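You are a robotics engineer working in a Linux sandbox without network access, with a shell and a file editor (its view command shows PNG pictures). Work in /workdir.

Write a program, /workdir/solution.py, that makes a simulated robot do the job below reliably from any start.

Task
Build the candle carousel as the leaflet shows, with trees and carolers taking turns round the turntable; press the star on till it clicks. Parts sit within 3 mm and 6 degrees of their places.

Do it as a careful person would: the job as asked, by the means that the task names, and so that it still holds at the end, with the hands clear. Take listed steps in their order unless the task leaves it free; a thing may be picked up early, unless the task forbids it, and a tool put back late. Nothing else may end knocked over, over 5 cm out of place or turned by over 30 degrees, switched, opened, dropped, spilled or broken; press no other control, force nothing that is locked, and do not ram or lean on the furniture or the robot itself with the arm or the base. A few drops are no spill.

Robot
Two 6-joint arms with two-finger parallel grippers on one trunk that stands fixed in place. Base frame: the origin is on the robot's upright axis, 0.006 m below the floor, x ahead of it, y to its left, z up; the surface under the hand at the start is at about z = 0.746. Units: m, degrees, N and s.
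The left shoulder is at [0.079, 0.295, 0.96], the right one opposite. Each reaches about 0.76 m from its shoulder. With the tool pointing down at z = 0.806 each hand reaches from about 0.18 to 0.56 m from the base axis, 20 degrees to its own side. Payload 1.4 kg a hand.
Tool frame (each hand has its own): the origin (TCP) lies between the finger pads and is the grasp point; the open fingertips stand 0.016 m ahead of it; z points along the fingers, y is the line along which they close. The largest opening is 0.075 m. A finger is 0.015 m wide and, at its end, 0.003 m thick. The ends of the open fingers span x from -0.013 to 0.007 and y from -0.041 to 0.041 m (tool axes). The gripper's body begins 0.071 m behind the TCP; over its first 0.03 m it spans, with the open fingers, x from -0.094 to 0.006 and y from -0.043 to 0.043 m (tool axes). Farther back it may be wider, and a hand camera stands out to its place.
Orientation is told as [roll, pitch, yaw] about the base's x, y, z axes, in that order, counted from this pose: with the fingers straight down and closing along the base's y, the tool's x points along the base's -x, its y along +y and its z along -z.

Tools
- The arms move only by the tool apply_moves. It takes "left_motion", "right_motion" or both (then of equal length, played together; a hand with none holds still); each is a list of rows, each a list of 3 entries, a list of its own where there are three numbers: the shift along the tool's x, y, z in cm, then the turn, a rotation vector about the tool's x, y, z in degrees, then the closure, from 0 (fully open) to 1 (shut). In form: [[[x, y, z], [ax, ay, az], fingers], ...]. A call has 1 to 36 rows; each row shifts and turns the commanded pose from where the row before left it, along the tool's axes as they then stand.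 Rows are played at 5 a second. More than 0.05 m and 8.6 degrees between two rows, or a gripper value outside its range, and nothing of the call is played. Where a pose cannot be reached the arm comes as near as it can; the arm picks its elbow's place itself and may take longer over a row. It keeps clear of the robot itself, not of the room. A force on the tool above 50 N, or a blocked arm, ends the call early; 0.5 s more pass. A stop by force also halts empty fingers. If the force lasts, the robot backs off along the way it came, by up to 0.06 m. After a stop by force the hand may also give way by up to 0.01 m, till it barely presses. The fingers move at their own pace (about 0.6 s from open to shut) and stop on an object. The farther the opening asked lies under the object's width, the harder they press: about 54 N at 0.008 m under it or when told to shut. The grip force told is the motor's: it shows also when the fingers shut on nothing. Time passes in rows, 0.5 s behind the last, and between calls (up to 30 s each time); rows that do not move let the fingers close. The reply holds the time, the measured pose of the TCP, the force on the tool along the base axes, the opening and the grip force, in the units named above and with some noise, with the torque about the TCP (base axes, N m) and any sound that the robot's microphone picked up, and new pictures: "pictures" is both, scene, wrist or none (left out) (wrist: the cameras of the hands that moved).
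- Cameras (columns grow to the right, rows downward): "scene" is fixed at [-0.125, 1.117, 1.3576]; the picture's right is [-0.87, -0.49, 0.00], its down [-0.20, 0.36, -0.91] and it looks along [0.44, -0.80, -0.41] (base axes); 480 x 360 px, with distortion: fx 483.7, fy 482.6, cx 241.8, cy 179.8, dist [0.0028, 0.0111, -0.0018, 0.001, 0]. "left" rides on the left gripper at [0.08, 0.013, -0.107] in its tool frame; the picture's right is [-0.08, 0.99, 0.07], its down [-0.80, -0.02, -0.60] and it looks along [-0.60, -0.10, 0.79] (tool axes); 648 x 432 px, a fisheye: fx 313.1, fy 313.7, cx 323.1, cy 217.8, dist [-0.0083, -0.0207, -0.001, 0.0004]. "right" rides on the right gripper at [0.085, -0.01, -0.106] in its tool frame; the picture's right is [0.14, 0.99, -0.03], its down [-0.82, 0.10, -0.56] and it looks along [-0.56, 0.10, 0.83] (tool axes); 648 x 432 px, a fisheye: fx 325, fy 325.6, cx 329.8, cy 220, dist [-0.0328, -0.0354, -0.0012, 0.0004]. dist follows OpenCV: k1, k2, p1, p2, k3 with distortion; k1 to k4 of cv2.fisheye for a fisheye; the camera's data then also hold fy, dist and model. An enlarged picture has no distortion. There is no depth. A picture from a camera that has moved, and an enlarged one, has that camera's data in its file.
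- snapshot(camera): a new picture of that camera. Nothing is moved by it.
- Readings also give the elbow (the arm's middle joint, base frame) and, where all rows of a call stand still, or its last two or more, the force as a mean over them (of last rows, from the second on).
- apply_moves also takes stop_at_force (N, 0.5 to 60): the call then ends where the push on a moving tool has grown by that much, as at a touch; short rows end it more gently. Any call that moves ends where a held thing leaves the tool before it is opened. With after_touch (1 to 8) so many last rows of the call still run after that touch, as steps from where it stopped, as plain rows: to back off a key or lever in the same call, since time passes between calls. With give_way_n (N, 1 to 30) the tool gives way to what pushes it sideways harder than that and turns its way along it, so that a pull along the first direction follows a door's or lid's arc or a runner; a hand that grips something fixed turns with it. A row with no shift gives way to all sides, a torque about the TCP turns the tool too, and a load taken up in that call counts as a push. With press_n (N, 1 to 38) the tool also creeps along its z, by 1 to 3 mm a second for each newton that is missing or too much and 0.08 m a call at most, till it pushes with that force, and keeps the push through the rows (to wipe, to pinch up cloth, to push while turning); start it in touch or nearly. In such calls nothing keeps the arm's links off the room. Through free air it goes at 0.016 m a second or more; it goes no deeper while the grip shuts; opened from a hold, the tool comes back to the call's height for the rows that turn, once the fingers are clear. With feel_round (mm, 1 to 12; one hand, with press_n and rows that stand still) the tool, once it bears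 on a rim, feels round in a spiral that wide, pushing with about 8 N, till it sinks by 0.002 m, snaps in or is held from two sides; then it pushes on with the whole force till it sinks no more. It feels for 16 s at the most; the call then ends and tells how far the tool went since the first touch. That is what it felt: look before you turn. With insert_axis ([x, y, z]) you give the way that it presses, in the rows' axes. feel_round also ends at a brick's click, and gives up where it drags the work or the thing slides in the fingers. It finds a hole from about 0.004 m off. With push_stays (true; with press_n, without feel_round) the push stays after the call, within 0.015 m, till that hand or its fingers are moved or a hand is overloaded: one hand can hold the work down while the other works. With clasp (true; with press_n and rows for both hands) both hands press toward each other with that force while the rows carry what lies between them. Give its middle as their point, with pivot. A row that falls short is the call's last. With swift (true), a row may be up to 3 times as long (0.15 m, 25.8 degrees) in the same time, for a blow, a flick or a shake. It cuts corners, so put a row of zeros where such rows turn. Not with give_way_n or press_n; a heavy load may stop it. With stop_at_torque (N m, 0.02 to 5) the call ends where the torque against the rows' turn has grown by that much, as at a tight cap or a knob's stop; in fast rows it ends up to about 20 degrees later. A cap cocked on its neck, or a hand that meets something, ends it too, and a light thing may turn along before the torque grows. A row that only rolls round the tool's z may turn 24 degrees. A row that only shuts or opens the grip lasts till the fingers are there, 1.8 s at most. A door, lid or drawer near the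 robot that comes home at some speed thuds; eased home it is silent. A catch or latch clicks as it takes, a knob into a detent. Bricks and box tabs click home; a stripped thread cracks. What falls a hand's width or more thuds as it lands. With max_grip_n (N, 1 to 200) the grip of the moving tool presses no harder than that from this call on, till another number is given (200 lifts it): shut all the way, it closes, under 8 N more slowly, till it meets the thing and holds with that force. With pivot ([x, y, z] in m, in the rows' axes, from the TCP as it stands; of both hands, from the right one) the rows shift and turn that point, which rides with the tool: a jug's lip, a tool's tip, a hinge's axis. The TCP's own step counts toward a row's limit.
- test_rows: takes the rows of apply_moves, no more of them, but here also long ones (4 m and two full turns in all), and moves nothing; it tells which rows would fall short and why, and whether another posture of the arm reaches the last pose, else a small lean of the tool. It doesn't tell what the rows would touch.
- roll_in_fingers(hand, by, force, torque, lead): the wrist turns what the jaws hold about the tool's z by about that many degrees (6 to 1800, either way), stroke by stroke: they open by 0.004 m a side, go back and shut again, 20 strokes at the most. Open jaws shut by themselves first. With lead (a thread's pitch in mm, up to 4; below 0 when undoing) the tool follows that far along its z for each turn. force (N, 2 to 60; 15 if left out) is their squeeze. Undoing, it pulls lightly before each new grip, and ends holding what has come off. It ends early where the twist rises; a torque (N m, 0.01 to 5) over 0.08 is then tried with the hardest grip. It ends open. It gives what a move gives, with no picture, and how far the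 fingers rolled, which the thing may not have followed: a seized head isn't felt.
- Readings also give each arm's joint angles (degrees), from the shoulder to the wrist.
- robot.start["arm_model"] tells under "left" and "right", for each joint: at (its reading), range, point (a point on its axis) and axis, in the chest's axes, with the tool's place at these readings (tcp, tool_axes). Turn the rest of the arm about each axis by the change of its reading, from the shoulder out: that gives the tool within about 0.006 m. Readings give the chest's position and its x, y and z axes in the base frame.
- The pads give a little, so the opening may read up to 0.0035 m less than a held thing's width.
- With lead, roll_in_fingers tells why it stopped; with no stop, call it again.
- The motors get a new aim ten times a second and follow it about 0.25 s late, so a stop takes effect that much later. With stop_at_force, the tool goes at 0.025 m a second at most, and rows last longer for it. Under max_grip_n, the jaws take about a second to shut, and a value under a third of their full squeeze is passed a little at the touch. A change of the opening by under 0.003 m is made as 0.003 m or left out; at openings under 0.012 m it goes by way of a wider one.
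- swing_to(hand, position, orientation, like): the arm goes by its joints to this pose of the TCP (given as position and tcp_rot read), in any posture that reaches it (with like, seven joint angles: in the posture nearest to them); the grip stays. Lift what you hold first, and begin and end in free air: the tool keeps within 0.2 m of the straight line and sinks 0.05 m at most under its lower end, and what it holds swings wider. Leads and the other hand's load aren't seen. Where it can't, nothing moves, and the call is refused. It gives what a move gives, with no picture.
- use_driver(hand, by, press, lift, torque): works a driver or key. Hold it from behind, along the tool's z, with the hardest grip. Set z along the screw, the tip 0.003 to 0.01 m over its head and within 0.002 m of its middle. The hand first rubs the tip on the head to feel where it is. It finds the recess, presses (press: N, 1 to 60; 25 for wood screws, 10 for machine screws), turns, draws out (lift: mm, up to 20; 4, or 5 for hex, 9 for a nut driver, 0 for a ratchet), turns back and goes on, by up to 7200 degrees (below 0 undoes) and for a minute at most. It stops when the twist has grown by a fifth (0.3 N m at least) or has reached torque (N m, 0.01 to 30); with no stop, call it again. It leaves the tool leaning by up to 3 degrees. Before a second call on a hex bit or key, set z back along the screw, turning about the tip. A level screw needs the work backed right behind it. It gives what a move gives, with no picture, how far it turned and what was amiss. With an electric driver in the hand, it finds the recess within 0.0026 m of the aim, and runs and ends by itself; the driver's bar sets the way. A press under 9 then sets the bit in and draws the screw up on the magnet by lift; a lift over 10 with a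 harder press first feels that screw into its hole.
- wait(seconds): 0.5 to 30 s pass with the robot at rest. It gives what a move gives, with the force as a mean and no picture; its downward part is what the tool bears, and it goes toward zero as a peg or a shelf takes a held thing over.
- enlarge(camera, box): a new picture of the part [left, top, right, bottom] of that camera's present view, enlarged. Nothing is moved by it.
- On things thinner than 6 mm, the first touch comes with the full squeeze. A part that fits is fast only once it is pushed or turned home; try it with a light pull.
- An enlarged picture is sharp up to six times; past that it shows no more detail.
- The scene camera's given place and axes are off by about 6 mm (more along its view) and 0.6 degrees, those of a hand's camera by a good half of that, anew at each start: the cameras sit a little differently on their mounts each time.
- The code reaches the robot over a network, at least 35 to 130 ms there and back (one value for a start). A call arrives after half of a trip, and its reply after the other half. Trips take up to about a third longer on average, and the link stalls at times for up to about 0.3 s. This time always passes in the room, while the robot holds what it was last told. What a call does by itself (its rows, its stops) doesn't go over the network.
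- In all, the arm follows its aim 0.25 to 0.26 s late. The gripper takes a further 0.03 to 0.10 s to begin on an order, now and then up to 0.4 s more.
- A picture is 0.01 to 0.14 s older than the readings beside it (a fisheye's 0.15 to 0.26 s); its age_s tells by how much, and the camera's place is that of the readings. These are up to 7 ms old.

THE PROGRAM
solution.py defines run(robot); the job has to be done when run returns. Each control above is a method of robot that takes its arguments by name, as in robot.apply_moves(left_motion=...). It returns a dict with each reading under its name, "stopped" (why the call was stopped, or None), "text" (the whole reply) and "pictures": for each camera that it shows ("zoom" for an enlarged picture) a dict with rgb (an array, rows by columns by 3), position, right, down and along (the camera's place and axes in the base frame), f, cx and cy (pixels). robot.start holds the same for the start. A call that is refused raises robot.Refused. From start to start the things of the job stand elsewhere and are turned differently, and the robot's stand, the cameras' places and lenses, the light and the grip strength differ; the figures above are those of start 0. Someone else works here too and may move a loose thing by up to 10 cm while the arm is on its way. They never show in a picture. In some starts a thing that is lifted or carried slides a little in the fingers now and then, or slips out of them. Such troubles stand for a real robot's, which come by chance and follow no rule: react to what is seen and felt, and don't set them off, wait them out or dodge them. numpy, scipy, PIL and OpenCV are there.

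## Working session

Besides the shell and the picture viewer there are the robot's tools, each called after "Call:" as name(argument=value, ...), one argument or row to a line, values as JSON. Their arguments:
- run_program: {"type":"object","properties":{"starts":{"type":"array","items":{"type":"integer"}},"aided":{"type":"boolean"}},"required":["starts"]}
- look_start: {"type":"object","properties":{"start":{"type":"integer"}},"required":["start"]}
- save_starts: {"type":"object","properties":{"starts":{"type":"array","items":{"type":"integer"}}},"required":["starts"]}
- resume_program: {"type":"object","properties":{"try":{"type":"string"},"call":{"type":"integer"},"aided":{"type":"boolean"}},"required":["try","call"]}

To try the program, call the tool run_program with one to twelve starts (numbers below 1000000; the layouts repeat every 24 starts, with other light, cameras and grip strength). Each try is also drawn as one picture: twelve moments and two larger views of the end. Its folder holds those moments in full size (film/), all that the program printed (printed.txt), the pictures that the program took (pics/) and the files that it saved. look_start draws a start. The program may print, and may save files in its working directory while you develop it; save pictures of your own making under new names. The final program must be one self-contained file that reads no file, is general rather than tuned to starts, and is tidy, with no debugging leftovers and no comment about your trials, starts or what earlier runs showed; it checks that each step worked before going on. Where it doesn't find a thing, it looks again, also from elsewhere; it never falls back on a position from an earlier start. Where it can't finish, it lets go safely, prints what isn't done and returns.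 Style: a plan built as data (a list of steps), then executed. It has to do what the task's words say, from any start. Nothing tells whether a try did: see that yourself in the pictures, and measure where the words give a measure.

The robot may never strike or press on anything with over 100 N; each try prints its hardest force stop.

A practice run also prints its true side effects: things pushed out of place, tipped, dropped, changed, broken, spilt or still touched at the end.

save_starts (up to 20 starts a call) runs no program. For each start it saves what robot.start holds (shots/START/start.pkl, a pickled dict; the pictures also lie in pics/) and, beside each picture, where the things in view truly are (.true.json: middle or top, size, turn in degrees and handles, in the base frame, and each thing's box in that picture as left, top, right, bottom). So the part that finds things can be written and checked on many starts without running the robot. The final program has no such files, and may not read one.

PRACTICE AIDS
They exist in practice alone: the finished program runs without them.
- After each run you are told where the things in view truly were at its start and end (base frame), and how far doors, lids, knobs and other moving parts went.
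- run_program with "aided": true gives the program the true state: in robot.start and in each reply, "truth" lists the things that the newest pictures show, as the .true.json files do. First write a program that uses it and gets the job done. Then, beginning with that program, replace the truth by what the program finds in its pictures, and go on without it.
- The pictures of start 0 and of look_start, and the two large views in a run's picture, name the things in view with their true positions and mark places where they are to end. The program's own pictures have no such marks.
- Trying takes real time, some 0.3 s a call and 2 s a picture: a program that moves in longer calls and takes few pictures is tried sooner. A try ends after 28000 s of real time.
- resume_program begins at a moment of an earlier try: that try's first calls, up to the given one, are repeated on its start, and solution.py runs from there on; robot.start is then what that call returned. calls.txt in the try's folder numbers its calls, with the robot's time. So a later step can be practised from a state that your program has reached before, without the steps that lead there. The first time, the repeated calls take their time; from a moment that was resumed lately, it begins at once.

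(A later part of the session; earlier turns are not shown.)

```bash
cd /workdir; cat src/d_kit.py src/f_arms.py src/k_plan.py
```

```text
# ---------------------------------------------------------------- the kit (mm, at its nominal size)

@dataclass
class Mark:
    """A colour that shows at some spots of a part and not at others.

    A spot is x, y and z in the part, a step toward the eye and a step aside.
    """
    colour: str
    inside: np.ndarray
    outside: np.ndarray


def band(colour, radius, heights, plain=()):
    """A colour all round a turned part at these heights, but not beside it or at the plain heights."""
    beside = [(0, 0, z, 0, side * (radius + 5)) for z in heights for side in (-1, 1)]
    return Mark(colour, np.array([(0, 0, z, 0.9 * radius, side * radius) for z in heights for side in (-0.4, 0.4)]),
                np.array(beside + [(0, 0, z, 0.9 * radius, 0) for z in plain]))


def patch(colour, inside, outside):
    return Mark(colour, *(np.pad(np.reshape(spots, (-1, 3)), ((0, 0), (0, 2))) for spots in (inside, outside)))


@dataclass(eq=False)
class Kind:
    """holds: height and width of each place to grip;
    period: the turn after which it looks the same, if it is not round; fallen: its lean when it has fallen over;
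    contrast: how strongly its edges show.
    """
    name: str
    solids: list
    marks: list
    holds: list
    period: float = 0.0
    fallen: float = 90 * DEG
    contrast: float = 0.48


def octagon(width):
    return ring_of(8, width / np.cos(22.5 * DEG), 22.5 * DEG)


SOCKETS, CUPS, PEGS = ring_of(4, 68, 45 * DEG), ring_of(4, 85), ring_of(4, 32.1)
BASE = Kind(
    "base",
    [slab(octagon(103.25), 0.4, 14.3), slab(octagon(100), 14.3, 17),
     Turned([(12.83, 17), (12.83, 30.3), (6.77, 30.3), (5.44, 28.8), (5.44, 17, 0)])]
    + [Turned([(11.47, 17), (11.47, 31.4), (7.64, 31.4), (6.29, 29.9), (6.29, 17, 0)], at) for at in SOCKETS]
    + [Turned([(15.9, 17, 0), (15.9, 17.8), (10.39, 17.8), (10.39, 31.5), (8.36, 31.5), (7.48, 30), (7.48, 17, 0)], at)
       for at in CUPS],
    [patch("wood", np.r_[ring_of(4, 35), ring_of(8, 75)] + 17 * UP, ring_of(16, 128)),
     patch("red", np.r_[ring_of(12, 102), ring_of(12, 108, 0.26)] + 8 * UP, ring_of(6, 50) + 17 * UP)],
    holds=[(26, 25.7), (29, 25.7)], period=90 * DEG, fallen=0)
TURNTABLE = Kind(
    "turntable",
    [Turned([(0, 0), (3.1, 0), (5, 2.4), (5, 12.5), (47.1, 12.5), (47.1, 16.9), (46.1, 18), (9.53, 18), (9.53, 42),
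             (6.73, 42), (4.47, 39.8), (4.47, 18, 0)])]
    + [Turned([(3, 18.05), (3, 24.5), (1.65, 26), (0, 26)], at) for at in PEGS],
    [patch("white", np.r_[ring_of(8, 42), ring_of(4, 28, 45 * DEG)] + 18 * UP, ring_of(12, 57) + 15 * UP),
     patch("wood", [(0, 0, 24), (0, 0, 32), (0, 0, 39)], ring_of(8, 42) + 18 * UP)],
    holds=[(31, 19), (35, 19)], period=90 * DEG, fallen=20 * DEG)
TREE = Kind(
    "tree",
    [Turned([(3.53, 8, 0), (3.53, 1.46), (4.94, 0), (9.46, 0), (9.46, 16), (11.9, 16), (7.15, 29), (10.45, 29),
             (5.22, 42), (7.97, 42), (1.07, 55), (0, 55)])],
    [band("green", 8, (5, 12, 19, 26, 33, 43), (-7, 66))],
    holds=[(18, 23.8), (22, 23.8)], fallen=96 * DEG, contrast=0.31)
CAROLER = Kind(
    "caroler",
    [Turned([(3.53, 8, 0), (3.53, 1.46), (4.94, 0), (10.55, 0), (10.55, 12), (10.55, 14.8), (10.55, 23), (5.53, 26.5),
             (7.9, 30, 0), (7.9, 36.1), (8.86, 36.1), (8.86, 38.1), (6.58, 38.1), (6.58, 50), (0, 50)])],
    [band("red", 10.5, (4, 8, 18, 21), (-7, 42)), patch("dark", [(0, 0, 43), (0, 0, 48)], [(0, 0, 64)])],
    holds=[(15, 21.1), (19, 21.1)], contrast=0.35)
PILLAR = Kind(
    "pillar",
    [Turned([(0, 0), (4.2, 0), (5.8, 2), (5.8, 14.3), (7.5, 14.3, 0), (8.46, 15.5), (8.46, 19.7), (8.46, 23.4),
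             (8.46, 60.5), (8.46, 70), (8.46, 103.4), (8.46, 107.1), (8.46, 113.3), (7.5, 114.5), (4.1, 114.5),
             (4.1, 122, 0), (1.7, 127.7), (0, 127.7)])],
    [band("green", 8.5, (64, 67), (48, 52, 80, 84)), band("wood", 8.5, (22, 35, 50, 80, 92, 105), (65, 65))],
    holds=[(70, 16.9), (98, 16.9)], contrast=0.34)
CROSS = Kind(
    "cross",
    [Turned([(14, 0), (14, 23.7), (6.77, 23.7), (4.62, 21.75), (4.62, 0, 0)])]
    + [Turned([(4.85, 0, 0), (11.5, 0), (11.5, 6.6), (4.85, 6.6), (4.85, 0, 0)], at) for at in SOCKETS]
    + [box((8, 60), (-6.37, 6.37), (0, 6.3), spun(angle * DEG)) for angle in range(45, 360, 90)],
    [patch("red", np.concatenate([share * SOCKETS for share in (0.3, 0.6, 0.88, 1.1)]) + 6 * UP,
           np.r_[ring_of(4, 40), ring_of(4, 60), 1.3 * SOCKETS])],
    holds=[(16, 28), (19, 28)], period=90 * DEG, fallen=0)
SPINDLE = Kind(
    "spindle",
    [Turned([(0, 0), (2.6, 0), (3.9, 1.8, 0), (3.9, 154, 0), (2.6, 155.8), (0, 155.8)])],
    [band("dark", 3.9, np.arange(42, 155, 10), (165, 170, 175))],
    holds=[(132, 7.8), (142, 7.8)], contrast=0.55)
CANDLE = Kind(
    "candle",
    [Turned([(0, 0), (5.6, 0), (7.05, 2, 0), (7.05, 60.5, 0), (1.3, 68.9), (0, 68.9)])],
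    [band("white", 7, (20, 29, 38, 47, 56, 62), (-7, 82))],
    holds=[(44, 14.1), (54, 14.1)])
FAN = Kind(
    "fan",
    [Turned([(4.5, 14, 0), (4.5, 2.2), (6.7, 0), (13.9, 0), (13.9, 30.3), (12.43, 32), (2.79, 32), (2.79, 39.3),
             (1.48, 40.8), (0, 40.8)])]
    + [slab([(x, side * y) for x, y in ((12, 2.9), (82.9, 16), (87.6, 12.15)) for side in (-1, 1)], -0.85, 0.85,
            spun(angle * DEG) @ pose(9.1 * UP, turn((23.7 * DEG, 0, 0)))) for angle in range(0, 360, 45)],
    [patch("wood", ring_of(6, 40) + 10 * UP, []),
     patch("spokes", np.concatenate([ring_of(40, radius, radius) for radius in (35, 48, 61, 74)]) + 10 * UP, [])],
    holds=[(22, 27.8), (25, 27.8)], period=45 * DEG, fallen=0)
STAR = Kind(
    "star",
    [Turned([(3.25, 9, 0), (3.25, 1.37), (4.86, 0), (9.13, 0), (9.13, 13.56), (0, 13.56)])]
    + [slab([(0, 0), (15.9, 0), 7.08 * heading(36 * DEG), 7.08 * heading(-36 * DEG)], -2.77, 2.77,
            pose(27.4 * UP) @ pitched(-90 * DEG) @ spun(angle * DEG)) for angle in range(0, 360, 72)],
    [band("yellow", 9, (4, 10), (-7,)), patch("yellow", [(0, 0, 23), (0, 0, 33), (0, -6, 29), (0, 6, 29)], [(0, 0, 50)])],
    holds=[(7, 18.3), (10, 18.3)], period=180 * DEG, fallen=98 * DEG, contrast=0.22)
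STAR_BY_ITS_FACES = Kind("star", STAR.solids, STAR.marks, holds=[(26.5, 5.5)], period=180 * DEG)
RACK = Kind(
    "rack",
    [box((-111, 111), (-114.5, 114.5), (0, 6)), box((78, 106), (-110, 110), (6, 18.5)),
     box((18, 46), (-110, 110), (6, 18)), box((-98, -70), (44, 72), (6, 35.5))],
    [patch("wood", np.c_[tuple(grid((-98, -35, 35, 98), (-100, -35, 35, 100), (6,)))],
           np.concatenate([ring_of(4, 125 / np.cos(angle), angle) for angle in (-0.65, -0.25, 0.25, 0.65)]))],
    holds=[], fallen=0, contrast=0.4)
KIT = {FAN: 1, CROSS: 1, TURNTABLE: 1, PILLAR: 4, CANDLE: 4, SPINDLE: 1, TREE: 2, CAROLER: 2, STAR: 1}
BASE_WEIGHT = 4.0


# ---------------------------------------------------------------- the arms

WIDEST = 0.075
FINGER = np.array([[16, -5.3, 0, 3], [-8.2, -26.8, 0.6, 6.7], [-55, -66, 3.6, 25.7], [-66, -96, 3.6, 28]])
HAND_BALLS = np.array([(x, y, -80, 17) for x in (-4, -24, -44, -64, -84) for y in (-33, -11, 11, 33)]
                      + [(-44, 0, z, 36) for z in (-105, -135, -165, -195)]
                      + [(x, 0, -115, 13) for x in (0, 15, 30, 45, 60)]) * MM
LINK_BALLS = {0: [(0, 0, -60, 50), (10, 0, 0, 55)],
              1: [(0, 0, 55, 45), (0, 0, 110, 42), (0, 0, 160, 42), (0, 0, 210, 45), (0, 0, 264, 55)],
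              2: [(x, 0, 60, 45) for x in (45, 95, 145, 195, 245)],
              3: [(40, 0, -20, 40), (68, 0, -74, 48)]}
PALM = box((-98, 10), (-70, 70), (-100, -60))
SHELF = Body(None, [box((-80, 160), (-432, 432), (798, 862))])
STIFFNESS = np.array([80, 80, 80, 10, 10, 10])
FRICTION = np.array([0.15, 0.32, 0.22, 0.18, 0.21, 0.15]) * DEG
BACKLASH = np.array([0.14, 0, 0, 0, 0.07, 0.1]) * DEG
TOUCH = 3.0
USUAL_ERRORS = np.array([0, 0, 0, 0, 0, 0, 0.8, 0.15]) * DEG
ERROR_SPREAD = np.array([0.5, 0.6, 0.8, 2.2, 2, 1.5, 0.4, 0.15]) * DEG


@lru_cache(64)
def finger_solids(opening_mm):
    """The fingers' three pieces each; the rows of FINGER are z, rear x, inner y and outer y."""
    return [Block([(x, side * (opening_mm / 2 + y), z) for z, rear, *faces in rows for x in (rear, 6.5) for y in faces])
            for rows in zip(FINGER, FINGER[1:]) for side in (-1, 1)]


@lru_cache(64)
def finger_balls(opening_mm):
    balls = []
    for z in (13.5, 8, 2, -5, -13, -22, -33, -46, -62):
        rear, inner, outer = (np.interp(-z, -FINGER[:, 0], column) for column in FINGER.T[1:])
        radius = (outer - inner) / 2 + 0.8
        for x in np.linspace(rear + 0.7 * radius, 6.5 - 0.7 * radius, int((6.5 - rear) / (radius + 5)) + 1):
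            balls += [(x, side * (opening_mm + inner + outer) / 2, z, radius) for side in (-1, 1)]
    return np.array(balls) * MM


def gripper(tool, opening):
    return Body(None, finger_solids(round(opening / MM, 1)) + [PALM], parent=tool)


class Arm:
    """One arm: its readings, its commands, and where its tool truly is.

    Joint angles are true ones unless they are called the motors'.
    """

    def __init__(self, robot, hand):
        self.robot, self.hand = robot, hand
        self.errors, self.drift = USUAL_ERRORS.copy(), np.zeros(6)
        self.held, self.grasp, self.heard = None, pose(), ""
        self.play_taken, self.strain = np.zeros((2, 6))
        self.motors = self.motors_in(robot.start)
        self.read(robot.start)
        self.aim, self.asked_opening = self.motors, self.opening
        self.camera_data = robot.start["pictures"][hand]
        self.mount = inverse(tool_pose(hand, self.motors)) @ camera_pose(self.camera_data)

    def slack(self, motors):
        """What the true joint angles have over the motors': offsets and the wrist's droop."""
        result = np.zeros_like(motors) + self.errors[:6] + self.drift
        result[..., 3] -= self.errors[6] * np.sin(motors[..., 1:4].sum(-1))
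        result[..., 4] -= self.errors[7] * np.tanh(motors[..., 4] / 0.15)
        return result

    def motors_in(self, reply):
        axes = Rotation.from_euler("xyz", reply[f"{self.hand}_tcp_rot"], degrees=True).as_matrix() @ FINGERS_DOWN
        return joints_for(self.hand, pose(reply[f"{self.hand}_position"], axes))[0]

    def note_motors(self, motors):
        self.play_taken = np.clip(self.play_taken + motors - self.motors, -BACKLASH, BACKLASH)
        self.motors = motors

    def read(self, reply):
        self.note_motors(self.motors_in(reply))
        self.opening = reply[f"{self.hand}_opening"]
        self.force = np.array(reply[f"{self.hand}_contact_force"])
        self.refresh()

    def refresh(self):
        self.joints = self.motors + self.slack(self.motors) - self.play_taken
        self.tool = Frame(tool_pose(self.hand, self.joints))
        if self.held:
            self.held.parent = self.tool

    def trust_tool(self):
        """Take the tool's frame, as a fit has left it, to be true."""
        joints = joints_for(self.hand, self.tool.world)[0]
        self.drift, self.joints = self.drift + joints - self.joints, joints

    def solve(self, tools):
        """Joint angles for tool poses, and the room (rad) that is left to the end of the arm's range."""
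        joints, stretch = joints_for(self.hand, tools)
        motors = joints - self.slack(joints)
        room = np.minimum(motors - JOINT_RANGE[:, 0], JOINT_RANGE[:, 1] - motors).min(-1)
        return joints, np.minimum(room, stretch)

    def hand_balls(self, opening):
        camera = np.r_[place(self.mount, [0, 0, -0.012]), 0.026]
        return np.r_[finger_balls(round(opening / MM)), HAND_BALLS, [camera]]

    def balls(self, joints, opening, links=(2, 3), load=None):
        """Centres and radii of balls round the hand, these links, and points of a load in the tool's frame."""
        frames = forward(self.hand, joints)
        sets = [(6, self.hand_balls(opening))] + [(k, np.array(LINK_BALLS[k]) * MM) for k in links]
        if load is not None:
            sets.append((6, np.c_[load, np.full(len(load), 2 * MM)]))
        centres = np.concatenate([place(frames[..., k, :, :], balls[:, :3]) for k, balls in sets], -2)
        return centres, np.concatenate([balls[:, 3] for _, balls in sets])

    def own_gap(self, joints):
        """How far the fingertips and the camera stay from the arm's own foot and upper arm."""
        frames = forward(self.hand, joints)
        tips = place(frames[..., 6, :, :], [self.mount[:3, 3], (0, 0.03, 0), (0, -0.03, 0)])
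        gaps = []
        for k in (0, 1):
            balls = np.array(LINK_BALLS[k]) * MM
            centres = place(frames[..., k, :, :], balls[:, :3])
            gaps.append((norm(tips[..., None, :] - centres[..., None, :, :]) - balls[:, 3]).min((-1, -2)))
        return np.minimum(*gaps) - 0.03

    def bulk(self, joints=None, opening=None):
        joints = self.joints if joints is None else joints
        return Body(None, [Balls(*self.balls(joints, opening or self.opening, LINK_BALLS))])

    def load(self):
        return None if self.held is None else place(self.held.local, self.held.skeleton())

    def sweep(self, goals):
        """Bodies that stand for the room that the arm needs at these postures and on its way to the first."""
        way = np.linspace(self.joints, goals[0], 4)
        raised = self.solve(shifted(tool_pose(self.hand, way), 0.09 * UP))[0]
        return [self.bulk(joints, WIDEST) for joints in np.r_[goals[1:], way, raised]]

    def rests(self):
        """Postures to wait in, each farther out to the side than the one before."""
        side = np.sign(SHOULDER[self.hand][1])
        first = self.solve(hand_pose((0.34, side * 0.3, 1.01), -side * 35 * DEG, 20 * DEG))[0]
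        return first + np.outer((0, 25 * DEG, 50 * DEG), (side, 0, 0, 0, 0, 0))

    def outlook(self, tool):
        """A stand-in for the picture that the camera takes with the open hand at this frame."""
        return Picture(self.camera_data, Frame(self.mount, tool), [gripper(tool, WIDEST), SHELF])

    def picture(self, points=None):
        """A picture from the hand's camera; with points, an enlarged one that just takes them in."""
        whole = self.outlook(self.tool)
        if points is None:
            data = self.robot.snapshot(camera=self.hand)["pictures"][self.hand]
        else:
            pixels = np.clip(whole.pixels(points), 0, whole.size)
            side = int(np.clip(np.ptp(pixels, axis=0).max() + 30, 108, 360))
            corner = np.clip((pixels.max(0) + pixels.min(0) - side) / 2, 0, whole.size - 1 - side).astype(int)
            window = [*corner.tolist(), *(corner + side).tolist()]
            data = self.robot.enlarge(camera=self.hand, box=window)["pictures"]["zoom"]
        return Picture(data, whole.camera, [gripper(self.tool, self.opening), SHELF])

    def send(self, aims, openings):
        """Play one call's rows. Rows count from the last aim, so what is taken for that is corrected afterwards."""
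        tools = tool_pose(self.hand, np.r_[[self.aim], aims])
        rows = [[(100 * step[:3, 3]).tolist(), (turn_of(step[:3, :3]) / DEG).tolist(), float(ramp(opening, WIDEST, 0))]
                for step, opening in zip(inverse(tools[:-1]) @ tools[1:], openings)]
        reply = self.robot.apply_moves(**{f"{self.hand}_motion": rows})
        for aim in aims - self.strain:
            self.note_motors(np.clip(self.motors, aim - FRICTION, aim + FRICTION))
        expected, force = tool_pose(self.hand, self.motors), self.force
        self.read(reply)
        self.heard += reply["text"]
        if reply["stopped"]:
            self.aim, self.strain = self.motors, np.zeros(6)
            raise Trouble(f"the {self.hand} arm was {reply['stopped']}")
        surprise = twist_between(expected, tool_pose(self.hand, self.motors)) * np.repeat([0.25, 0.12], 3)
        self.aim = joints_for(self.hand, nudged(tools[-1], surprise * (norm([force, self.force]).max() < TOUCH)))[0]

    def play(self, targets, last_opening=None):
        """Take the motors to these angles, a row each, with aims that make up for friction and backlash."""
        aims, lead = [self.aim], 0
        for target, before in zip(targets, [self.motors - self.play_taken, *targets]):
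            lead = np.clip(lead + (target - before) / (0.12 * DEG), -1, 1)
            aim = target + self.strain + lead * (FRICTION + BACKLASH) + (1 - np.abs(lead)) * self.play_taken
            aims += list(np.linspace(aims[-1], aim, 2 + int(self.lengths([aims[-1], aim])[0] / 0.048))[1:])
        openings = [self.asked_opening] * len(aims)
        if last_opening is not None:
            self.asked_opening = openings[-1] = last_opening
        for first in range(1, len(aims), 36):
            self.send(np.array(aims[first:first + 36]), openings[first:first + 36])

    def lengths(self, path):
        """The length of each step of a path of joint angles, with turns counted as lengths too."""
        tools = tool_pose(self.hand, path)
        steps = inverse(tools[:-1]) @ tools[1:]
        return np.maximum(norm(steps[:, :3, 3]), 0.34 * norm(turn_of(steps[:, :3, :3])))

    def follow(self, legs, speeds):
        """Go along legs of joint angles, each begun and ended gently."""
        targets = [self.motors - self.play_taken]
        for leg, speed in zip(legs, speeds):
            corners = np.r_[targets[-1:], self.motors_for(np.atleast_2d(leg))]
            fine = np.concatenate([np.linspace(a, b, 12) for a, b in zip(corners, corners[1:])])
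            rows = np.r_[0, np.cumsum(self.lengths(fine) / (speed / 5) + 1e-9)]
            shares = np.r_[0.45, np.ones(int(np.ceil(max(rows[-1] - 0.9, 0)))), 0.45]
            marks = np.cumsum(shares) * rows[-1] / shares.sum()
            targets += list(np.stack([np.interp(marks, rows, column) for column in fine.T], 1))
        self.play(targets[1:] + targets[-1:])

    def motors_for(self, joints):
        return joints - self.slack(joints - self.slack(joints))

    def glide(self, goal, speed=0.06):
        """Take the tool along a straight line to a pose."""
        twist = twist_between(self.tool.world, goal)
        tools = np.array([nudged(self.tool.world, share * twist) for share in np.linspace(0.125, 1, 8)])
        self.follow([self.solve(tools)[0]], [speed])

    def miss(self, goal, points):
        """How far points of the tool are from where they would be at the goal; heights count less."""
        return norm((place(goal, points) - place(self.tool.world, points)) * [1, 1, 0.4]).max()

    def home_in(self, goal, points=(0, 0, 0), tolerance=MM, tries=4):
        """Aim anew till these points of the tool are where they would be at the goal."""
        for _ in range(tries):
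            if self.miss(goal, points) > tolerance:
                self.play([self.motors_for(self.solve(goal)[0])] * 2)

    def bear(self, force, point):
        """From the next move on, wind the joints' springs up so that they exert a force at a point."""
        self.strain = jacobian(self.hand, self.joints, point)[:3].T @ force / STIFFNESS

    def set_fingers(self, opening):
        """Stop pushing on what the hand touches, and then move the fingers."""
        self.strain = np.zeros(6)
        self.play([self.motors - self.play_taken] * 3, opening)


# ---------------------------------------------------------------- the plan

@dataclass
class Step:
    name: str
    action: callable
    seats: tuple = ()


TOP = Seat(STAR, FAN, 34 * UP, (6.8,), 45 * DEG, lean=15 * DEG)
PLAN = [
    Step("set out the base", Builder.set_out_base),
    Step("set the turntable in the bearing", Builder.fill, [Seat(TURNTABLE, BASE, 18.6 * UP, (11.7,), 90 * DEG)]),
    Step("put carolers and trees on the pegs in turns", Builder.fill,
         [Seat(kind, TURNTABLE, peg + 18 * UP, (8,)) for kind, peg in zip((CAROLER, TREE) * 2, PEGS)]),
    Step("stand the pillars in the sockets", Builder.fill, [Seat(PILLAR, BASE, at + 18.2 * UP, (13.2,)) for at in SOCKETS]),
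    Step("lay the cross on the pillars", Builder.fill, [Seat(CROSS, BASE, 132.8 * UP, (13.2,), 90 * DEG)]),
    Step("lower the spindle through the cross", Builder.fill, [Seat(SPINDLE, BASE, 36.9 * UP, (119.6, 23.7))]),
    Step("stand the candles in the cups", Builder.fill, [Seat(CANDLE, BASE, at + 18.8 * UP, (12.7,)) for at in CUPS]),
    Step("put the fan on the spindle", Builder.fill, [Seat(FAN, SPINDLE, 140 * UP, (15.8,), 45 * DEG)]),
    Step("put the star on the fan", Builder.fill, [TOP]),
    Step("press the star on till it clicks", Builder.press_star, [TOP]),
]


def carry_out(builder, steps, tries=4):
    for attempt in range(tries):
        try:
            if attempt:
                builder.recover()
            for step in steps:
                step.action(builder, step.seats)
            return builder.inspect()
        except Trouble as trouble:
            note("TROUBLE", trouble)
            checkpoint(builder)
```

```bash
cd /workdir; cat src/h_planning.py src/i_bench.py
```

```text
# ---------------------------------------------------------------- room to move

WIDE_BERTH = 0.04
TRAVEL_GAP = 0.027
JOINT_PACE = np.array([1.6, 1.4, 1.1, 1.1, 1.2, 1.3])


class NoWay(Trouble):
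    """An arm cannot get there."""


def travel_time(a, b):
    return norm((a - b) * JOINT_PACE)


class Space:
    """What an arm has to keep clear of."""

    def __init__(self, arm, floor, bodies):
        self.arm, self.floor = arm, floor
        self.bodies = [(body, *body.bounds()) for body in bodies]

    def gaps(self, centres, radii, limit=WIDE_BERTH):
        """The least distance, up to limit, of each set of balls from the bodies."""
        x, y, z = points = np.ascontiguousarray(centres.reshape(-1, 3).T)
        radii = np.broadcast_to(radii, centres.shape[:-1]).ravel()
        free = np.minimum(radii + limit, z - self.floor)
        for body, low, high in self.bodies:
            near = np.flatnonzero((z - free < high[2]) & (y + free > low[1]) & (y - free < high[1]))
            near = near[(x[near] + free[near] > low[0]) & (x[near] - free[near] < high[0])]
            if len(near):
                free[near] = body.distance(points[:, near].T, free[near])
        return (free - radii).reshape(centres.shape[:-1]).min(-1)

    def clearance(self, joints, opening, limit=WIDE_BERTH, load=None):
        """The arm's least gap in each posture; load gives points of a held part in the tool's frame."""
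        return np.minimum(self.gaps(*self.arm.balls(joints, opening, load=load), limit), self.arm.own_gap(joints))

    def waypoints(self, ends):
        """Postures that lead up or back from the two ends, and some that lie over the way between them."""
        random = np.random.default_rng(0)
        shares = np.clip(random.uniform(-0.5, 1.5, (200, 1)) + random.normal(0, 0.25, (200, 6)), 0, 1)
        lift, bend = random.uniform(0, 0.7, 200), random.uniform(-1.2, 0.6, 200)
        nodes = ends[0] + shares * (ends[1] - ends[0])
        nodes[:, 1:4] += lift[:, None] * np.c_[-np.ones(200), -bend, 1 + bend]
        up, back = (np.outer(a[1:], UP) for a in grid((0, 0.035, 0.07, 0.11, 0.16, 0.22), (0, 0.05, 0.1)))
        for tool in tool_pose(self.arm.hand, ends):
            nodes = np.r_[nodes, self.arm.solve(pose(up) @ tool @ pose(-back))[0]]
        return nodes[self.arm.solve(tool_pose(self.arm.hand, nodes))[1] > 0]

    def route(self, goal, opening, load=None):
        """Stations on a clear way from where the arm is to the goal, and for each whether the way to it is narrow."""
        ends = np.array([self.arm.joints, goal])
        end_gaps = self.clearance(ends, opening, TRAVEL_GAP, load)

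        def narrowness(path):
            """From 0 where there is all the room that is wished to 1 where there is just enough."""
            away = travel_time(path[:, None], ends)
            wished = np.minimum((end_gaps - 2 * MM + 0.04 * away).min(1), TRAVEL_GAP - MM)
            least = np.clip((end_gaps - 3.5 * MM + 0.004 * away).min(1), 4 * MM, 9 * MM)
            return ramp(self.clearance(path, opening, TRAVEL_GAP, load), wished, np.minimum(least, wished - 1.5 * MM))

        if end_gaps[1] < 0 or self.arm.solve(tool_pose(self.arm.hand, goal))[1] < 0:
            raise NoWay(f"there is no room for the {self.arm.hand} arm")
        nodes = self.waypoints(ends)
        nodes = np.r_[ends, nodes[narrowness(nodes) < 0.6]]
        costs, checked = travel_time(nodes[:, None], nodes) + 0.3 + narrowness(nodes), {}
        for _ in range(300):
            before = dijkstra(costs, indices=0, return_predecessors=True)[1]
            stations = [1]
            while stations[0] > 0:
                stations.insert(0, before[stations[0]])
            if stations[0] < 0:
                break
            legs = list(zip(stations, stations[1:]))
            for a, b in sorted(set(legs) - set(checked)):
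                path = np.linspace(nodes[a], nodes[b], int(40 * travel_time(nodes[a], nodes[b])) + 4)
                worst = checked[a, b] = narrowness(path).max()
                if worst > 0:
                    costs += 0.5 * worst * np.outer(*(np.exp(-travel_time(nodes, nodes[k]) / 0.2) for k in (a, b)))
                    costs[a, b] += 4 * worst if worst < 1 else np.inf
                    break
            else:
                return nodes[stations[1:]], np.array([checked[leg] > 0.1 for leg in legs])
        raise NoWay(f"the {self.arm.hand} arm has no clear way")

    def viewpoints(self, target, distances):
        """Clear postures in which the camera has a target beside the fingers."""
        yaw, tilt, distance = grid(np.arange(-180, 180, 15) * DEG, np.arange(-10, 71, 10) * DEG, distances)
        tools = hand_pose(target, yaw, tilt)
        tools = tools @ pose(-place(self.arm.mount, np.outer(distance, unit([0, -0.3, 1]))))
        joints, room = self.arm.solve(tools)
        good = np.flatnonzero(room > 0.06)
        good = good[self.clearance(joints[good], WIDEST) > 0.03]
        return joints[good]


# ---------------------------------------------------------------- grips

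SPINS = np.arange(0, 360, 15) * DEG
STAND_OFF = 75 * MM
FINGER_ROOM = 11 * MM


class Grips:
    """The ways to hold a kind of part: for each style and each spin round its axis, the tool's pose in its frame."""

    def __init__(self, kind, scale, tilts=np.arange(-96, 97, 8) * DEG):
        hold, reach, tilt = grid(range(len(kind.holds)), (5 * MM, 11.5 * MM), tilts)
        heights, widths = (np.array(kind.holds) * MM * scale)[hold].T
        tools = hand_pose(np.outer(heights, UP), 0.0, tilt) @ pose(np.outer(reach, -UP) + (MM, 0, 0))
        self.kind, self.tools, self.width = kind, spun(SPINS) @ tools[:, None], widths.max()
        self.body = Body(kind, kind.solids, scale)
        balls = np.r_[finger_balls(round(self.width / MM) + 6), HAND_BALLS + (0, 0, 0, 5 * MM)]
        own_gaps = Space(None, -1, [self.body]).gaps(place(self.tools, balls[:, :3]), balls[:, 3])
        self.costs = (0.2 * hold + 60 * reach + 0.4 * tilt ** 2)[:, None] + np.where(own_gaps > MM, 0, np.inf)

    def costs_at(self, space, frame, lift, allowed=True):
        """What it costs to come to each grip of the part at a pose, and to lift it from there."""
        lying = lean_of(frame) > 45 * DEG
        tools = shifted(frame, 3.5 * MM * UP * lying) @ self.tools
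        stations = [tools @ pose(-UP * share * STAND_OFF) for share in (0, 1, 0.2, 0.45, 0.7)]
        stations += [shifted(tools, share * lift * UP) for share in (0.4, 1)]
        joints, room = space.arm.solve(np.array(stations))
        gaps = np.where((room.min(0) > 0.03) & np.isfinite(self.costs) & allowed, 15 * MM, 0)
        for posture, spare in zip(joints, np.array([0, 6, 0, 1, 3, 0, 2]) * MM):
            still = gaps > 0
            if still.any():
                clear = space.clearance(posture[still], self.width + FINGER_ROOM, 15 * MM + spare)
                gaps[still] = np.minimum(gaps[still], clear - spare)
        costs = (5 * MM / (gaps + MM)) ** 2 + 0.08 / np.maximum(room.min(0), 0.01)
        return np.where(gaps > 0, costs + 0.3 * joints[0, ..., 4] ** 2 + 0.05 * joints[0, ..., 5] ** 2, np.inf)


grips_for = lru_cache(None)(Grips)


def spins_apart(spacing):
    """For each spin, the spins that differ from it by a multiple of spacing; 0 stands for any."""
    step = max(1, round(spacing / SPINS[1]))
    return (np.arange(len(SPINS))[:, None] + np.arange(0, len(SPINS), step)) % len(SPINS)


# ---------------------------------------------------------------- getting to know the bench

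ROUND_THE_BASE = [box((125, 900), (-900, 900), (0, 170), spun(angle)) for angle in np.arange(4) * 90 * DEG]
LEAFLET = [Block([(x, y, z) for y in (-340, 340) for x, z in ((135, 0), (600, 0), (190, 300), (600, 300))])]


class Bench:
    """The arms and all that is known about the things on the table."""

    def __init__(self, robot):
        self.arms = [Arm(robot, hand) for hand in HANDS]
        self.table, self.scale, self.zone = 0.74, 1.0, pose()
        self.base = Body(BASE, BASE.solids, local=pose((0.48, 0, self.table)))
        self.things, self.boards = [], np.zeros((0, 3))
        self.keep_out = [Body(None, [box((0, 1000), (-800, 800), (700, 915))])]

    def other(self, arm):
        return self.arms[arm is self.arms[0]]

    def built(self):
        """The base and what has been put on it."""
        return [thing for thing in self.things if self.base in thing.chain()]

    def loose(self):
        return [thing for thing in self.things if thing.parent is None and thing.kind in KIT]

    def space(self, arm, without=(), alone=False, also=()):
        bodies = [thing for thing in self.things if thing not in without and thing is not arm.held] + list(also)
        return Space(arm, self.table, bodies + self.keep_out + [SHELF] + ([] if alone else [self.other(arm).bulk()]))

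    def picture(self, arm, points=None):
        picture, other = arm.picture(points), self.other(arm)
        picture.screens += [other.bulk(), gripper(other.tool, other.opening)]
        return picture

    def spots(self, spacing):
        """Places on the table where parts may be."""
        x, y = grid(np.arange(-0.3, 0.12, spacing), np.arange(-0.55, 0.55, spacing))
        return place(self.zone, np.c_[x, y, 0 * x])

    def travel(self, arm, goal):
        stations, narrow = self.space(arm).route(goal, max(arm.opening, arm.asked_opening), arm.load())
        arm.drift = np.zeros(6)
        arm.follow(stations, np.where(narrow, 0.09, 0.22 if arm.held is None else 0.16))

    def travel_with_priority(self, arm, goals):
        """Go to the first of these postures; the other arm makes way for all of them. Tells whether it had to."""
        other = self.other(arm)
        if Space(arm, 0, [other.bulk()]).gaps(*arm.balls(goals, WIDEST, load=arm.load())).min() > 25 * MM:
            with suppress(NoWay):
                self.travel(arm, goals[0])
                return False
        rests = other.rests()
        gaps = Space(other, 0, arm.sweep(goals)).gaps(*other.balls(rests, WIDEST), 2 * WIDE_BERTH)
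        self.travel(other, rests[gaps.round(3).argmax()])
        self.travel(arm, goals[0])
        return True

    def stand_by(self, arm, opening=WIDEST):
        if travel_time(arm.rests(), arm.joints).min() > 0.1:
            self.travel(arm, arm.rests()[0])
        if arm.held is None and arm.asked_opening != opening:
            arm.set_fingers(opening)

    def take_view(self, arm, target, distances, rate, also=()):
        """Take an arm to the view of a target that is rated best."""
        joints = self.space(arm, also=also).viewpoints(target, distances)
        merits = np.array([rate(arm.outlook(Frame(tool)), posture)
                           for posture, tool in zip(joints, tool_pose(arm.hand, joints))])
        for k in np.argsort(0.15 * travel_time(joints, arm.joints) - merits)[:6]:
            with suppress(NoWay):
                self.travel(arm, joints[k])
                return arm.set_fingers(WIDEST) if arm.asked_opening < WIDEST else None
        raise NoWay(f"the {arm.hand} arm has no place to look from")

    def view_from_elsewhere(self, arm, target, earlier):
        """Take the arm to a view of the target in a posture that differs from the earlier ones."""
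        def rate(outlook, posture):
            way = outlook.camera.position - target
            novelty = min([2.2] + [travel_time(posture, before) for before in earlier])
            return novelty + 4 * outlook.shows(around, [blocker]).mean() + 5 * min(unit(way)[2], 0.7) - 4 * norm(way)

        blocker, around = self.other(arm).bulk(), target + np.r_[ring_of(6, 0.07), [0 * UP]]
        self.take_view(arm, target, np.arange(0.2, 0.5, 0.04), rate)

    def find_mount(self, arm):
        """Find where the camera sits by the look of the fingers."""
        picture = arm.picture(place(arm.tool.world, np.array([(0, -45, 35), (0, 45, 35), (6, 0, -50)]) * MM))
        fingers = Body(None, picture.screens[0].solids[:4], parent=arm.tool)
        picture.screens = []
        fit = Fit([picture], [fingers], {picture.camera: leeway(picture.camera, 3.5 * MM, 0.3 * DEG)})
        fit.seek(picture, [fingers], 9 * MM).settle(4 * MM, 3 * MM, 2 * MM, 1 * MM, 0.5 * MM)
        if fit.support(fingers) > 0.3:
            arm.mount = picture.camera.local
        return fit.support(fingers)

    def sight_base(self, arm, reach):
        """The base's pose in the camera's frame, as if of nominal size, or None."""
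        base = Body(BASE, BASE.solids, self.scale, self.base.world)
        picture = arm.picture(base.point(ring_of(8, 125) + 15 * UP))
        fit = Fit([picture], [base], {base: leeway(base, 10 * MM, 3 * DEG)}, [self.other(arm).bulk()])
        fit.seek(picture, [base], reach).settle(6 * MM, 4 * MM, 3 * MM, 2 * MM, MM, MM)
        if fit.support(base) > 0.45:
            seen = inverse(picture.camera.world) @ base.world
            return arm, arm.motors - arm.play_taken, pose(seen[:3, 3] / self.scale, seen[:3, :3])
        return None

    def calibrate(self, sightings, mounts):
        """Find the joints' errors, the kit's size and the base's place that explain the sightings."""
        def adopt(values):
            for arm, mount, own in zip(self.arms, mounts, values[5:].reshape(2, -1)):
                arm.errors = USUAL_ERRORS + own[:8] * ERROR_SPREAD
                arm.mount = nudged(pose(), own[8:] * np.repeat([0.6 * MM, 0.35 * DEG], 3)) @ mount
            self.scale = self.base.scale = 1 + 0.05 * values[4]
            self.table = 0.74 + 0.012 * values[2]
            self.base.world = pose((*values[:2], self.table)) @ spun(10 * values[3])

        def misfit(values):
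            adopt(values)
            twists = []
            for arm, motors, seen in sightings:
                camera = tool_pose(arm.hand, motors + arm.slack(motors)) @ arm.mount
                base = camera @ pose(seen[:3, 3] * self.scale, seen[:3, :3])
                twists += [(base[:3, 3] - self.base.position) / MM, base[:2, 2] / (0.25 * DEG),
                           [wrap(yaw_of(base) - 10 * values[3], BASE.period) / (0.25 * DEG)]]
            return np.concatenate(twists + [values])

        guess = np.r_[self.base.position[:2], 0, yaw_of(self.base.world) / 10, np.zeros(29)]
        result = least_squares(misfit, guess, method="lm", max_nfev=4 * 34)
        adopt(result.x)
        for arm in self.arms:
            arm.refresh()
        return result.fun

    def get_bearings(self):
        """Find the base, and learn from views of it where the hands and their cameras truly are."""
        for arm in self.arms:
            self.stand_by(arm, 0.03)
        for arm in self.arms:
            self.find_mount(arm)
        mounts, sightings = [arm.mount for arm in self.arms], []
        for arm in self.arms[::-1]:
            self.stand_by(self.other(arm))
            postures, count = [], 0
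            while count < 5:
                if len(postures) > 10:
                    raise Trouble("the base was not found")
                if postures:
                    aside = np.array([0.03, 0.13 * (-1) ** len(postures), 0]) * (count < 3)
                    self.view_from_elsewhere(arm, self.base.position + aside, postures)
                postures.append(arm.joints)
                if not count and spot_base(arm.picture(), self.base) < FAINTLY_SEEN:
                    continue
                sighting = self.sight_base(arm, 30 * MM)
                if sighting:
                    count += 1
                    sightings.append(sighting)
                    self.calibrate(sightings, mounts)
                if count > 2:
                    self.zone = pose(self.base.position) @ spun(wrap(yaw_of(self.base.world), BASE.period))
                    self.keep_out = [Body(None, solids, local=self.zone) for solids in (LEAFLET, ROUND_THE_BASE)]
                    self.things = [self.base]
        self.base.world = self.zone

    def find_base_again(self):
        """Find the base anew; what is on it goes with it."""
        base, postures = self.base, []
        for arm in self.arms * 2:
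            probe = Body(BASE, BASE.solids, self.scale, pose((*base.position[:2], self.table)))
            self.stand_by(self.other(arm))
            self.view_from_elsewhere(arm, probe.position, postures)
            postures.append(arm.joints)
            if spot_base(self.picture(arm), probe) >= FAINTLY_SEEN:
                yaw = yaw_of(base.world) + wrap(yaw_of(probe.world) - yaw_of(base.world), BASE.period)
                base.world = pose((*probe.position[:2], self.table)) @ spun(yaw)
                picture = self.picture(arm, base.point(octagon(110)))
                loose = {base: leeway(base, (8 * MM, 8 * MM, 0), (0, 0, 3 * DEG)), arm.tool: leeway(arm.tool, MM, 0.3 * DEG)}
                fit = Fit([picture], [base], loose, self.things).seek(picture, [base], 15 * MM)
                if fit.settle(6 * MM, 4 * MM, 3 * MM, 2 * MM, MM).support(base) > 0.45:
                    return
        raise Trouble("the base was not found")

    def look_over(self, points, pictures):
        """Add the picture that adds most to what the earlier ones show of these points."""
        def quality(picture):
            ways = picture.camera.position - points
            steepness = ramp(unit(ways)[:, 2], 0.3, 0.6) * (1 - 0.5 * ramp(unit(ways)[:, 2], 0.9, 1))
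            return picture.shows(points, blockers) * ramp(norm(ways), 0.6, 0.25) * steepness, unit(ways)

        def rate(outlook, _):
            worth, ways = quality(outlook)
            for before, old_ways in earlier:
                worth = worth * (1 - before * ramp(norm(ways - old_ways), 0.7, 0))
            return 8 * np.average(worth, weights=need * near)

        blockers = [thing for thing in self.things if thing.kind is not RACK]
        earlier = [quality(picture) for picture in pictures]
        need = np.prod([np.ones(len(points))] + [1 - 0.7 * worth for worth, _ in earlier], 0)
        close = np.exp(-(cdist(points, points) / 0.2) ** 2)
        near = close[np.argmax(close @ need)]
        target = np.average(points, 0, need * near)
        for arm in sorted(self.arms, key=lambda each: norm(SHOULDER[each.hand] - target)):
            if self.other(arm).bulk().distance(target + 0.15 * UP[None], np.ones(1)) < 0.15:
                self.stand_by(self.other(arm))
            with suppress(NoWay):
                self.take_view(arm, target, (0.25, 0.31, 0.38), rate)
                return pictures.append(self.picture(arm))
        raise NoWay("there is no place to look from")

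    def missing(self):
        kinds = [thing.kind for thing in self.things]
        return [kind for kind, count in KIT.items() for _ in range(count - kinds.count(kind))]

    def take_stock(self):
        """Look the table over till every part that is not built in has been found."""
        pictures, hints = [], self.loose()
        self.things = [thing for thing in self.things if thing not in hints]
        self.keep_out += hints
        x, y, z = grid(np.arange(-0.24, 0.07, 0.06), np.arange(-0.45, 0.46, 0.06), (0.02, 0.09))
        points, spots = place(self.zone, np.c_[x, y, z]), self.spots(3 * MM)
        for side in [y > 0.1] * 4 + [np.abs(y) < 0.1] * 2 * bool(hints) + [y < -0.1] * 2:
            self.look_over(points[side], pictures)
        radii = norm(self.base.own(spots))
        heights = np.select([(radii < 0.047) & bool(self.seated), radii < 0.1], [36 * MM * self.scale, 17 * MM], 4 * MM)
        for least in np.linspace(CLEARLY_SEEN, BARELY_SEEN, 7):
            if not any(thing.kind is RACK for thing in self.things):
                self.things += find_rack(pictures, spots, self.scale)
            sightings = find_parts(pictures, self.missing(), self.things, hints, spots + np.outer(heights, UP), self.scale)
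            self.things += [sighting.body for sighting in sightings if sighting.merit > least]
            note("stock", len(pictures), [(s.body.kind.name, round(s.merit, 2)) for s in sightings if s.merit < .8 or least < .75], len(self.missing()))
            if not self.missing():
                break
            doubtful = [sighting.body.middle for sighting in sightings if sighting.merit <= least]
            if doubtful:
                around = np.r_[ring_of(4, 0.02), ring_of(4, 0.02) + 0.03 * UP]
                self.look_over(np.concatenate([middle + around for middle in doubtful]), pictures)
            if len(doubtful) < len(self.missing()):
                self.look_over(points, pictures)
        else:
            raise Trouble(f"the {self.missing()[0].name} was not found")
        del self.keep_out[1:]
        spots = self.spots(8 * MM)
        amount, seen = np.sum([picture.sample("warm", spots) for picture in pictures], 0)
        self.boards = spots[(amount > 0.75 * seen) & (norm(spots - self.base.position) > 0.125)]

    def look_at(self, arm, part):
        """Learn from close by where the hand is among the things, and just how a part lies."""
        whole = self.picture(arm)
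        near = [thing for thing in self.things if norm(thing.middle - part.middle) < 0.25
                and share_in_sight(whole, thing, self.things) > 0.2]
        if part not in near:
            raise Trouble(f"the {part.kind.name} is out of sight")
        loose = {thing: leeway(thing, 1.5 * MM, 0) for thing in near if thing.parent is None and thing.kind is not RACK}
        fit = Fit([whole], near, {arm.tool: leeway(arm.tool, 4 * MM, 0.6 * DEG), **loose}, self.things)
        before = arm.tool.world
        fit.seek(whole, near, 14 * MM).settle(4 * MM, 3 * MM, 2 * MM, 1.5 * MM)
        note("  near", [(t.kind.name[:3], fit.support(t), paint_score([whole], t.kind.marks, t.world[None], t.scale)[0]) for t in near if share_in_sight(whole, t, self.things) > 0.7 and (fit.support(t) < t.kind.contrast or paint_score([whole], t.kind.marks, t.world[None], t.scale)[0] < .15)])
        for thing in near:
            if thing in self.loose() and fit.misses(thing):
                raise Trouble(f"the {thing.kind.name} has been moved")
        arm.trust_tool()
        close = self.picture(arm, part.hull())
        upright = lean_of(part.world) < 8 * DEG and part.kind not in (TURNTABLE, CROSS, FAN)
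        angles = np.array([0.7, 0.7, 5 * bool(part.kind.period)] if upright else [4, 4, 5]) * DEG
        was = part.world
        fit = Fit([close], [part], {part: leeway(part, (3 * MM, 3 * MM, 2 * MM), angles, part.middle)}, self.things)
        fit.seek(close, [part], 7 * MM).settle(3 * MM, 2 * MM, 1.5 * MM, MM, 0.7 * MM)
        note("look", part.kind.name, "tool", twist_between(before, arm.tool.world) / UNITS, "part", twist_between(was, part.world) / UNITS, fit.support(part))
        if fit.support(part) < 0.3 + 0.4 * part.kind.contrast:
            raise Trouble(f"the {part.kind.name} is not where it was")
```

```bash
cd /workdir; awk '$1>=504' runs/019_start1/notes.txt | cut -c1-170 | grep -v INSPECT | tail -75; cat dev/mksol.sh
```

```text
504 t744   build 2 0.75 ([-0.2 -0.1 -0.1 0.0 -0.0 0.0] [-0.3 -2.0 0.0 0.0 -0.1 -0.1])
504 t744 SEATED fan [-1.0 -1.8 -1.1 0.6 -0.6 0.3] 0.74 at [-1.3 -1.4 176.3]
504 t744 MOVE star [0.0 0.0 34.0] left 5.87 tilt 80.00
506 t750   near ()
507 t750 look star tool [2.0 1.0 0.2 -0.2 -0.1 -0.1] part [-1.2 0.1 1.3 -3.4 7.2 -2.2] 0.76
508 t752  approach [-0.3 -0.2 0.2 0.0 -0.0 -0.0] [-0.3 -0.2 0.2 0.0 -0.0 -0.0] room -1.13
509 t754  approach [0.7 0.1 1.1 -0.0 -0.2 0.0] [0.7 0.1 1.1 -0.0 -0.2 0.0] room -1.13
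513 t758  approach [0.0 -0.4 -2.9 -0.0 -0.2 0.0] [0.0 -0.6 -2.6 -0.0 -0.1 0.0] room -1.13
514 t759  closed 22.40 of 17.02
516 t763 TROUBLE the fingers missed the star
530 t785   build 2 0.75 ([1.6 -0.1 -1.0 0.1 -0.2 0.1] [0.4 -0.9 -1.5 0.1 -0.2 0.2])
547 t818 stock 8 () 0
547 t818 BASE [371.9 66.5 737.4] [0.0 0.0 0.0]
547 t818 MOVE star [0.0 0.0 34.0] left 5.29 tilt 80.00
549 t824   near ()
550 t824 look star tool [2.3 2.1 -0.2 -0.2 -0.1 -0.1] part [-0.2 0.8 -0.1 -1.7 9.7 -2.1] 0.76
551 t826  approach [0.8 0.5 0.8 0.1 -0.1 0.0] [0.8 0.5 0.8 0.1 -0.1 0.0] room -1.69
552 t827  approach [-0.3 -0.2 -0.5 0.1 -0.1 0.0] [-0.3 -0.2 -0.5 0.1 -0.1 0.0] room -1.69
556 t832  approach [0.9 0.1 -2.8 0.1 -0.3 0.1] [1.0 0.1 -2.7 0.1 -0.3 0.0] room -1.69
557 t833  closed 20.10 of 17.02
560 t837   build 1 0.81 ([0.0 0.0 0.0 0.0 0.0 0.0] [0.1 -0.3 -1.1 0.1 -0.3 0.1])
564 t848   build 2 0.77 ([3.4 -1.1 -1.7 -0.1 -0.8 -0.2] [0.0 0.2 -0.1 -0.0 -0.0 0.0])
564 t848   load (0.48) [2.0 -0.9 -4.5 0.2 1.1 -0.2]
565 t850  bring [-0.1 -0.1 1.1 -0.1 -0.3 -0.0] [-0.1 -0.1 1.1 -0.1 -0.3 -0.0] [1.1 -0.6 0.4]
567 t850   build 2 0.77 ([0.4 -0.4 0.4 0.1 0.0 0.1] [-0.3 -0.2 -0.3 0.1 -0.1 -0.0])
567 t850   load (0.51) [0.3 -0.1 0.1 -0.2 -0.2 -0.0]
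567 t850  lined up [-0.8 0.2 1.1 -0.1 -0.3 -0.4]
570 t853   build 2 0.78 ([0.4 0.5 0.2 -0.2 0.1 0.0] [0.1 -0.2 0.2 0.0 0.0 0.0])
570 t853   load (0.54) [0.1 0.1 -0.0 0.3 0.5 0.1]
570 t853  home 0.00 [0.5 0.1 0.8 -0.2 0.1 0.3]
574 t858   build 2 0.77 ([-0.9 -2.1 -1.0 -0.1 0.1 -0.0] [0.0 0.4 0.2 -0.1 0.0 -0.0])
574 t858 SEATED star [-0.6 0.4 -0.8 1.1 -0.4 0.1] 0.47 at [-2.7 1.0 210.1]
574 t858 PRESS left 35.23 tilt 14.00
577 t868   near ((tre 0.43 0.00) (sta 0.65 -0.05))
578 t868 look star tool [-1.2 -0.3 -2.2 0.2 -0.2 -0.0] part [-0.8 -0.9 -4.5 -1.3 -0.3 -1.0] 0.84
579 t871  approach [-0.1 -0.7 -2.5 0.1 0.2 -0.2] [-0.1 -0.7 -2.5 0.1 0.2 -0.2] room 11.85
580 t872  approach [-0.2 -0.7 1.4 0.1 0.3 -0.2] [-0.2 -0.7 1.4 0.1 0.3 -0.2] room 11.85
582 t875  approach [-0.8 0.1 2.3 0.1 -0.1 0.2] [-0.4 -0.4 -0.2 -0.2 0.1 0.0] room 11.85
583 t876  pinched 4.60 [-47.2 15.2 3.3 -23.6 9.5 -116.7]
584 t877  press 6 [-0.4 -1.0 6.9] [-0.2 -1.2 -1.8 -0.4 0.1 -0.1] False
585 t878  press 10 [-0.3 0.9 9.5] [-1.2 -0.1 -3.0 -0.0 0.5 -0.1] False
586 t880  press 14 [-1.3 0.5 11.7] [-3.9 1.6 -4.6 0.2 1.6 0.0] False
587 t881  press 18 [-0.7 -0.3 15.3] [-5.3 0.5 -5.2 0.3 2.0 -0.2] False
588 t882  press 22 [-0.9 0.5 19.8] [-6.1 1.1 -6.1 0.4 2.1 -0.2] False
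589 t883  press 26 [-0.9 -0.5 21.6] [-8.1 2.1 -8.3 0.5 2.7 -0.2] False
590 t884  press 30 [-0.8 -1.0 23.6] [-10.2 2.3 -12.6 0.9 3.8 -0.2] False
591 t886  press 34 [-2.0 -0.3 29.1] [-11.4 2.8 -13.6 0.9 4.1 -0.2] False
592 t887  press 38 [-1.7 -0.3 34.3] [-14.4 4.8 -14.5 1.3 4.8 -0.3] False
593 t888  press 42 [-2.0 2.1 38.0] [-17.6 7.1 -15.5 1.6 5.5 -0.5] False
597 t892   build 2 0.75 ([1.0 0.1 1.2 0.1 0.1 0.1] [1.1 -0.3 2.4 -0.1 -0.3 0.1])
597 t892 SEATED star [0.1 0.2 -2.0 -0.2 -0.7 -0.9] 0.58 at [-1.4 1.5 208.9]
602 t900   build 2 0.74 ([1.1 -0.9 -0.0 -0.0 0.1 -0.1] [0.4 0.5 -0.0 -0.3 0.1 0.0])
#!/bin/sh
# usage: mksol.sh [run call firststep [recover [laststep]]]
cat > /workdir/solution.py <<X
import os; os.environ['OPENBLAS_NUM_THREADS']='1'
import sys; sys.path.insert(0,'/workdir/dev')
from load import *
def run(robot):
    robot=begin(robot,${2:-0}); RUN='$1'
    B=restore(RUN,${2:-0},robot) if RUN else Builder(robot)
    try:
        if not RUN: B.get_bearings(); checkpoint(B); B.take_stock()
        if ${4:-0}: B.recover()
        carry_out(B,PLAN[${3:-0}:${5:-99}],${6:-4})
        for a in B.arms: B.stand_by(a)
    except Exception: note(traceback.format_exc()[-900:])
    checkpoint(B)
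X
```

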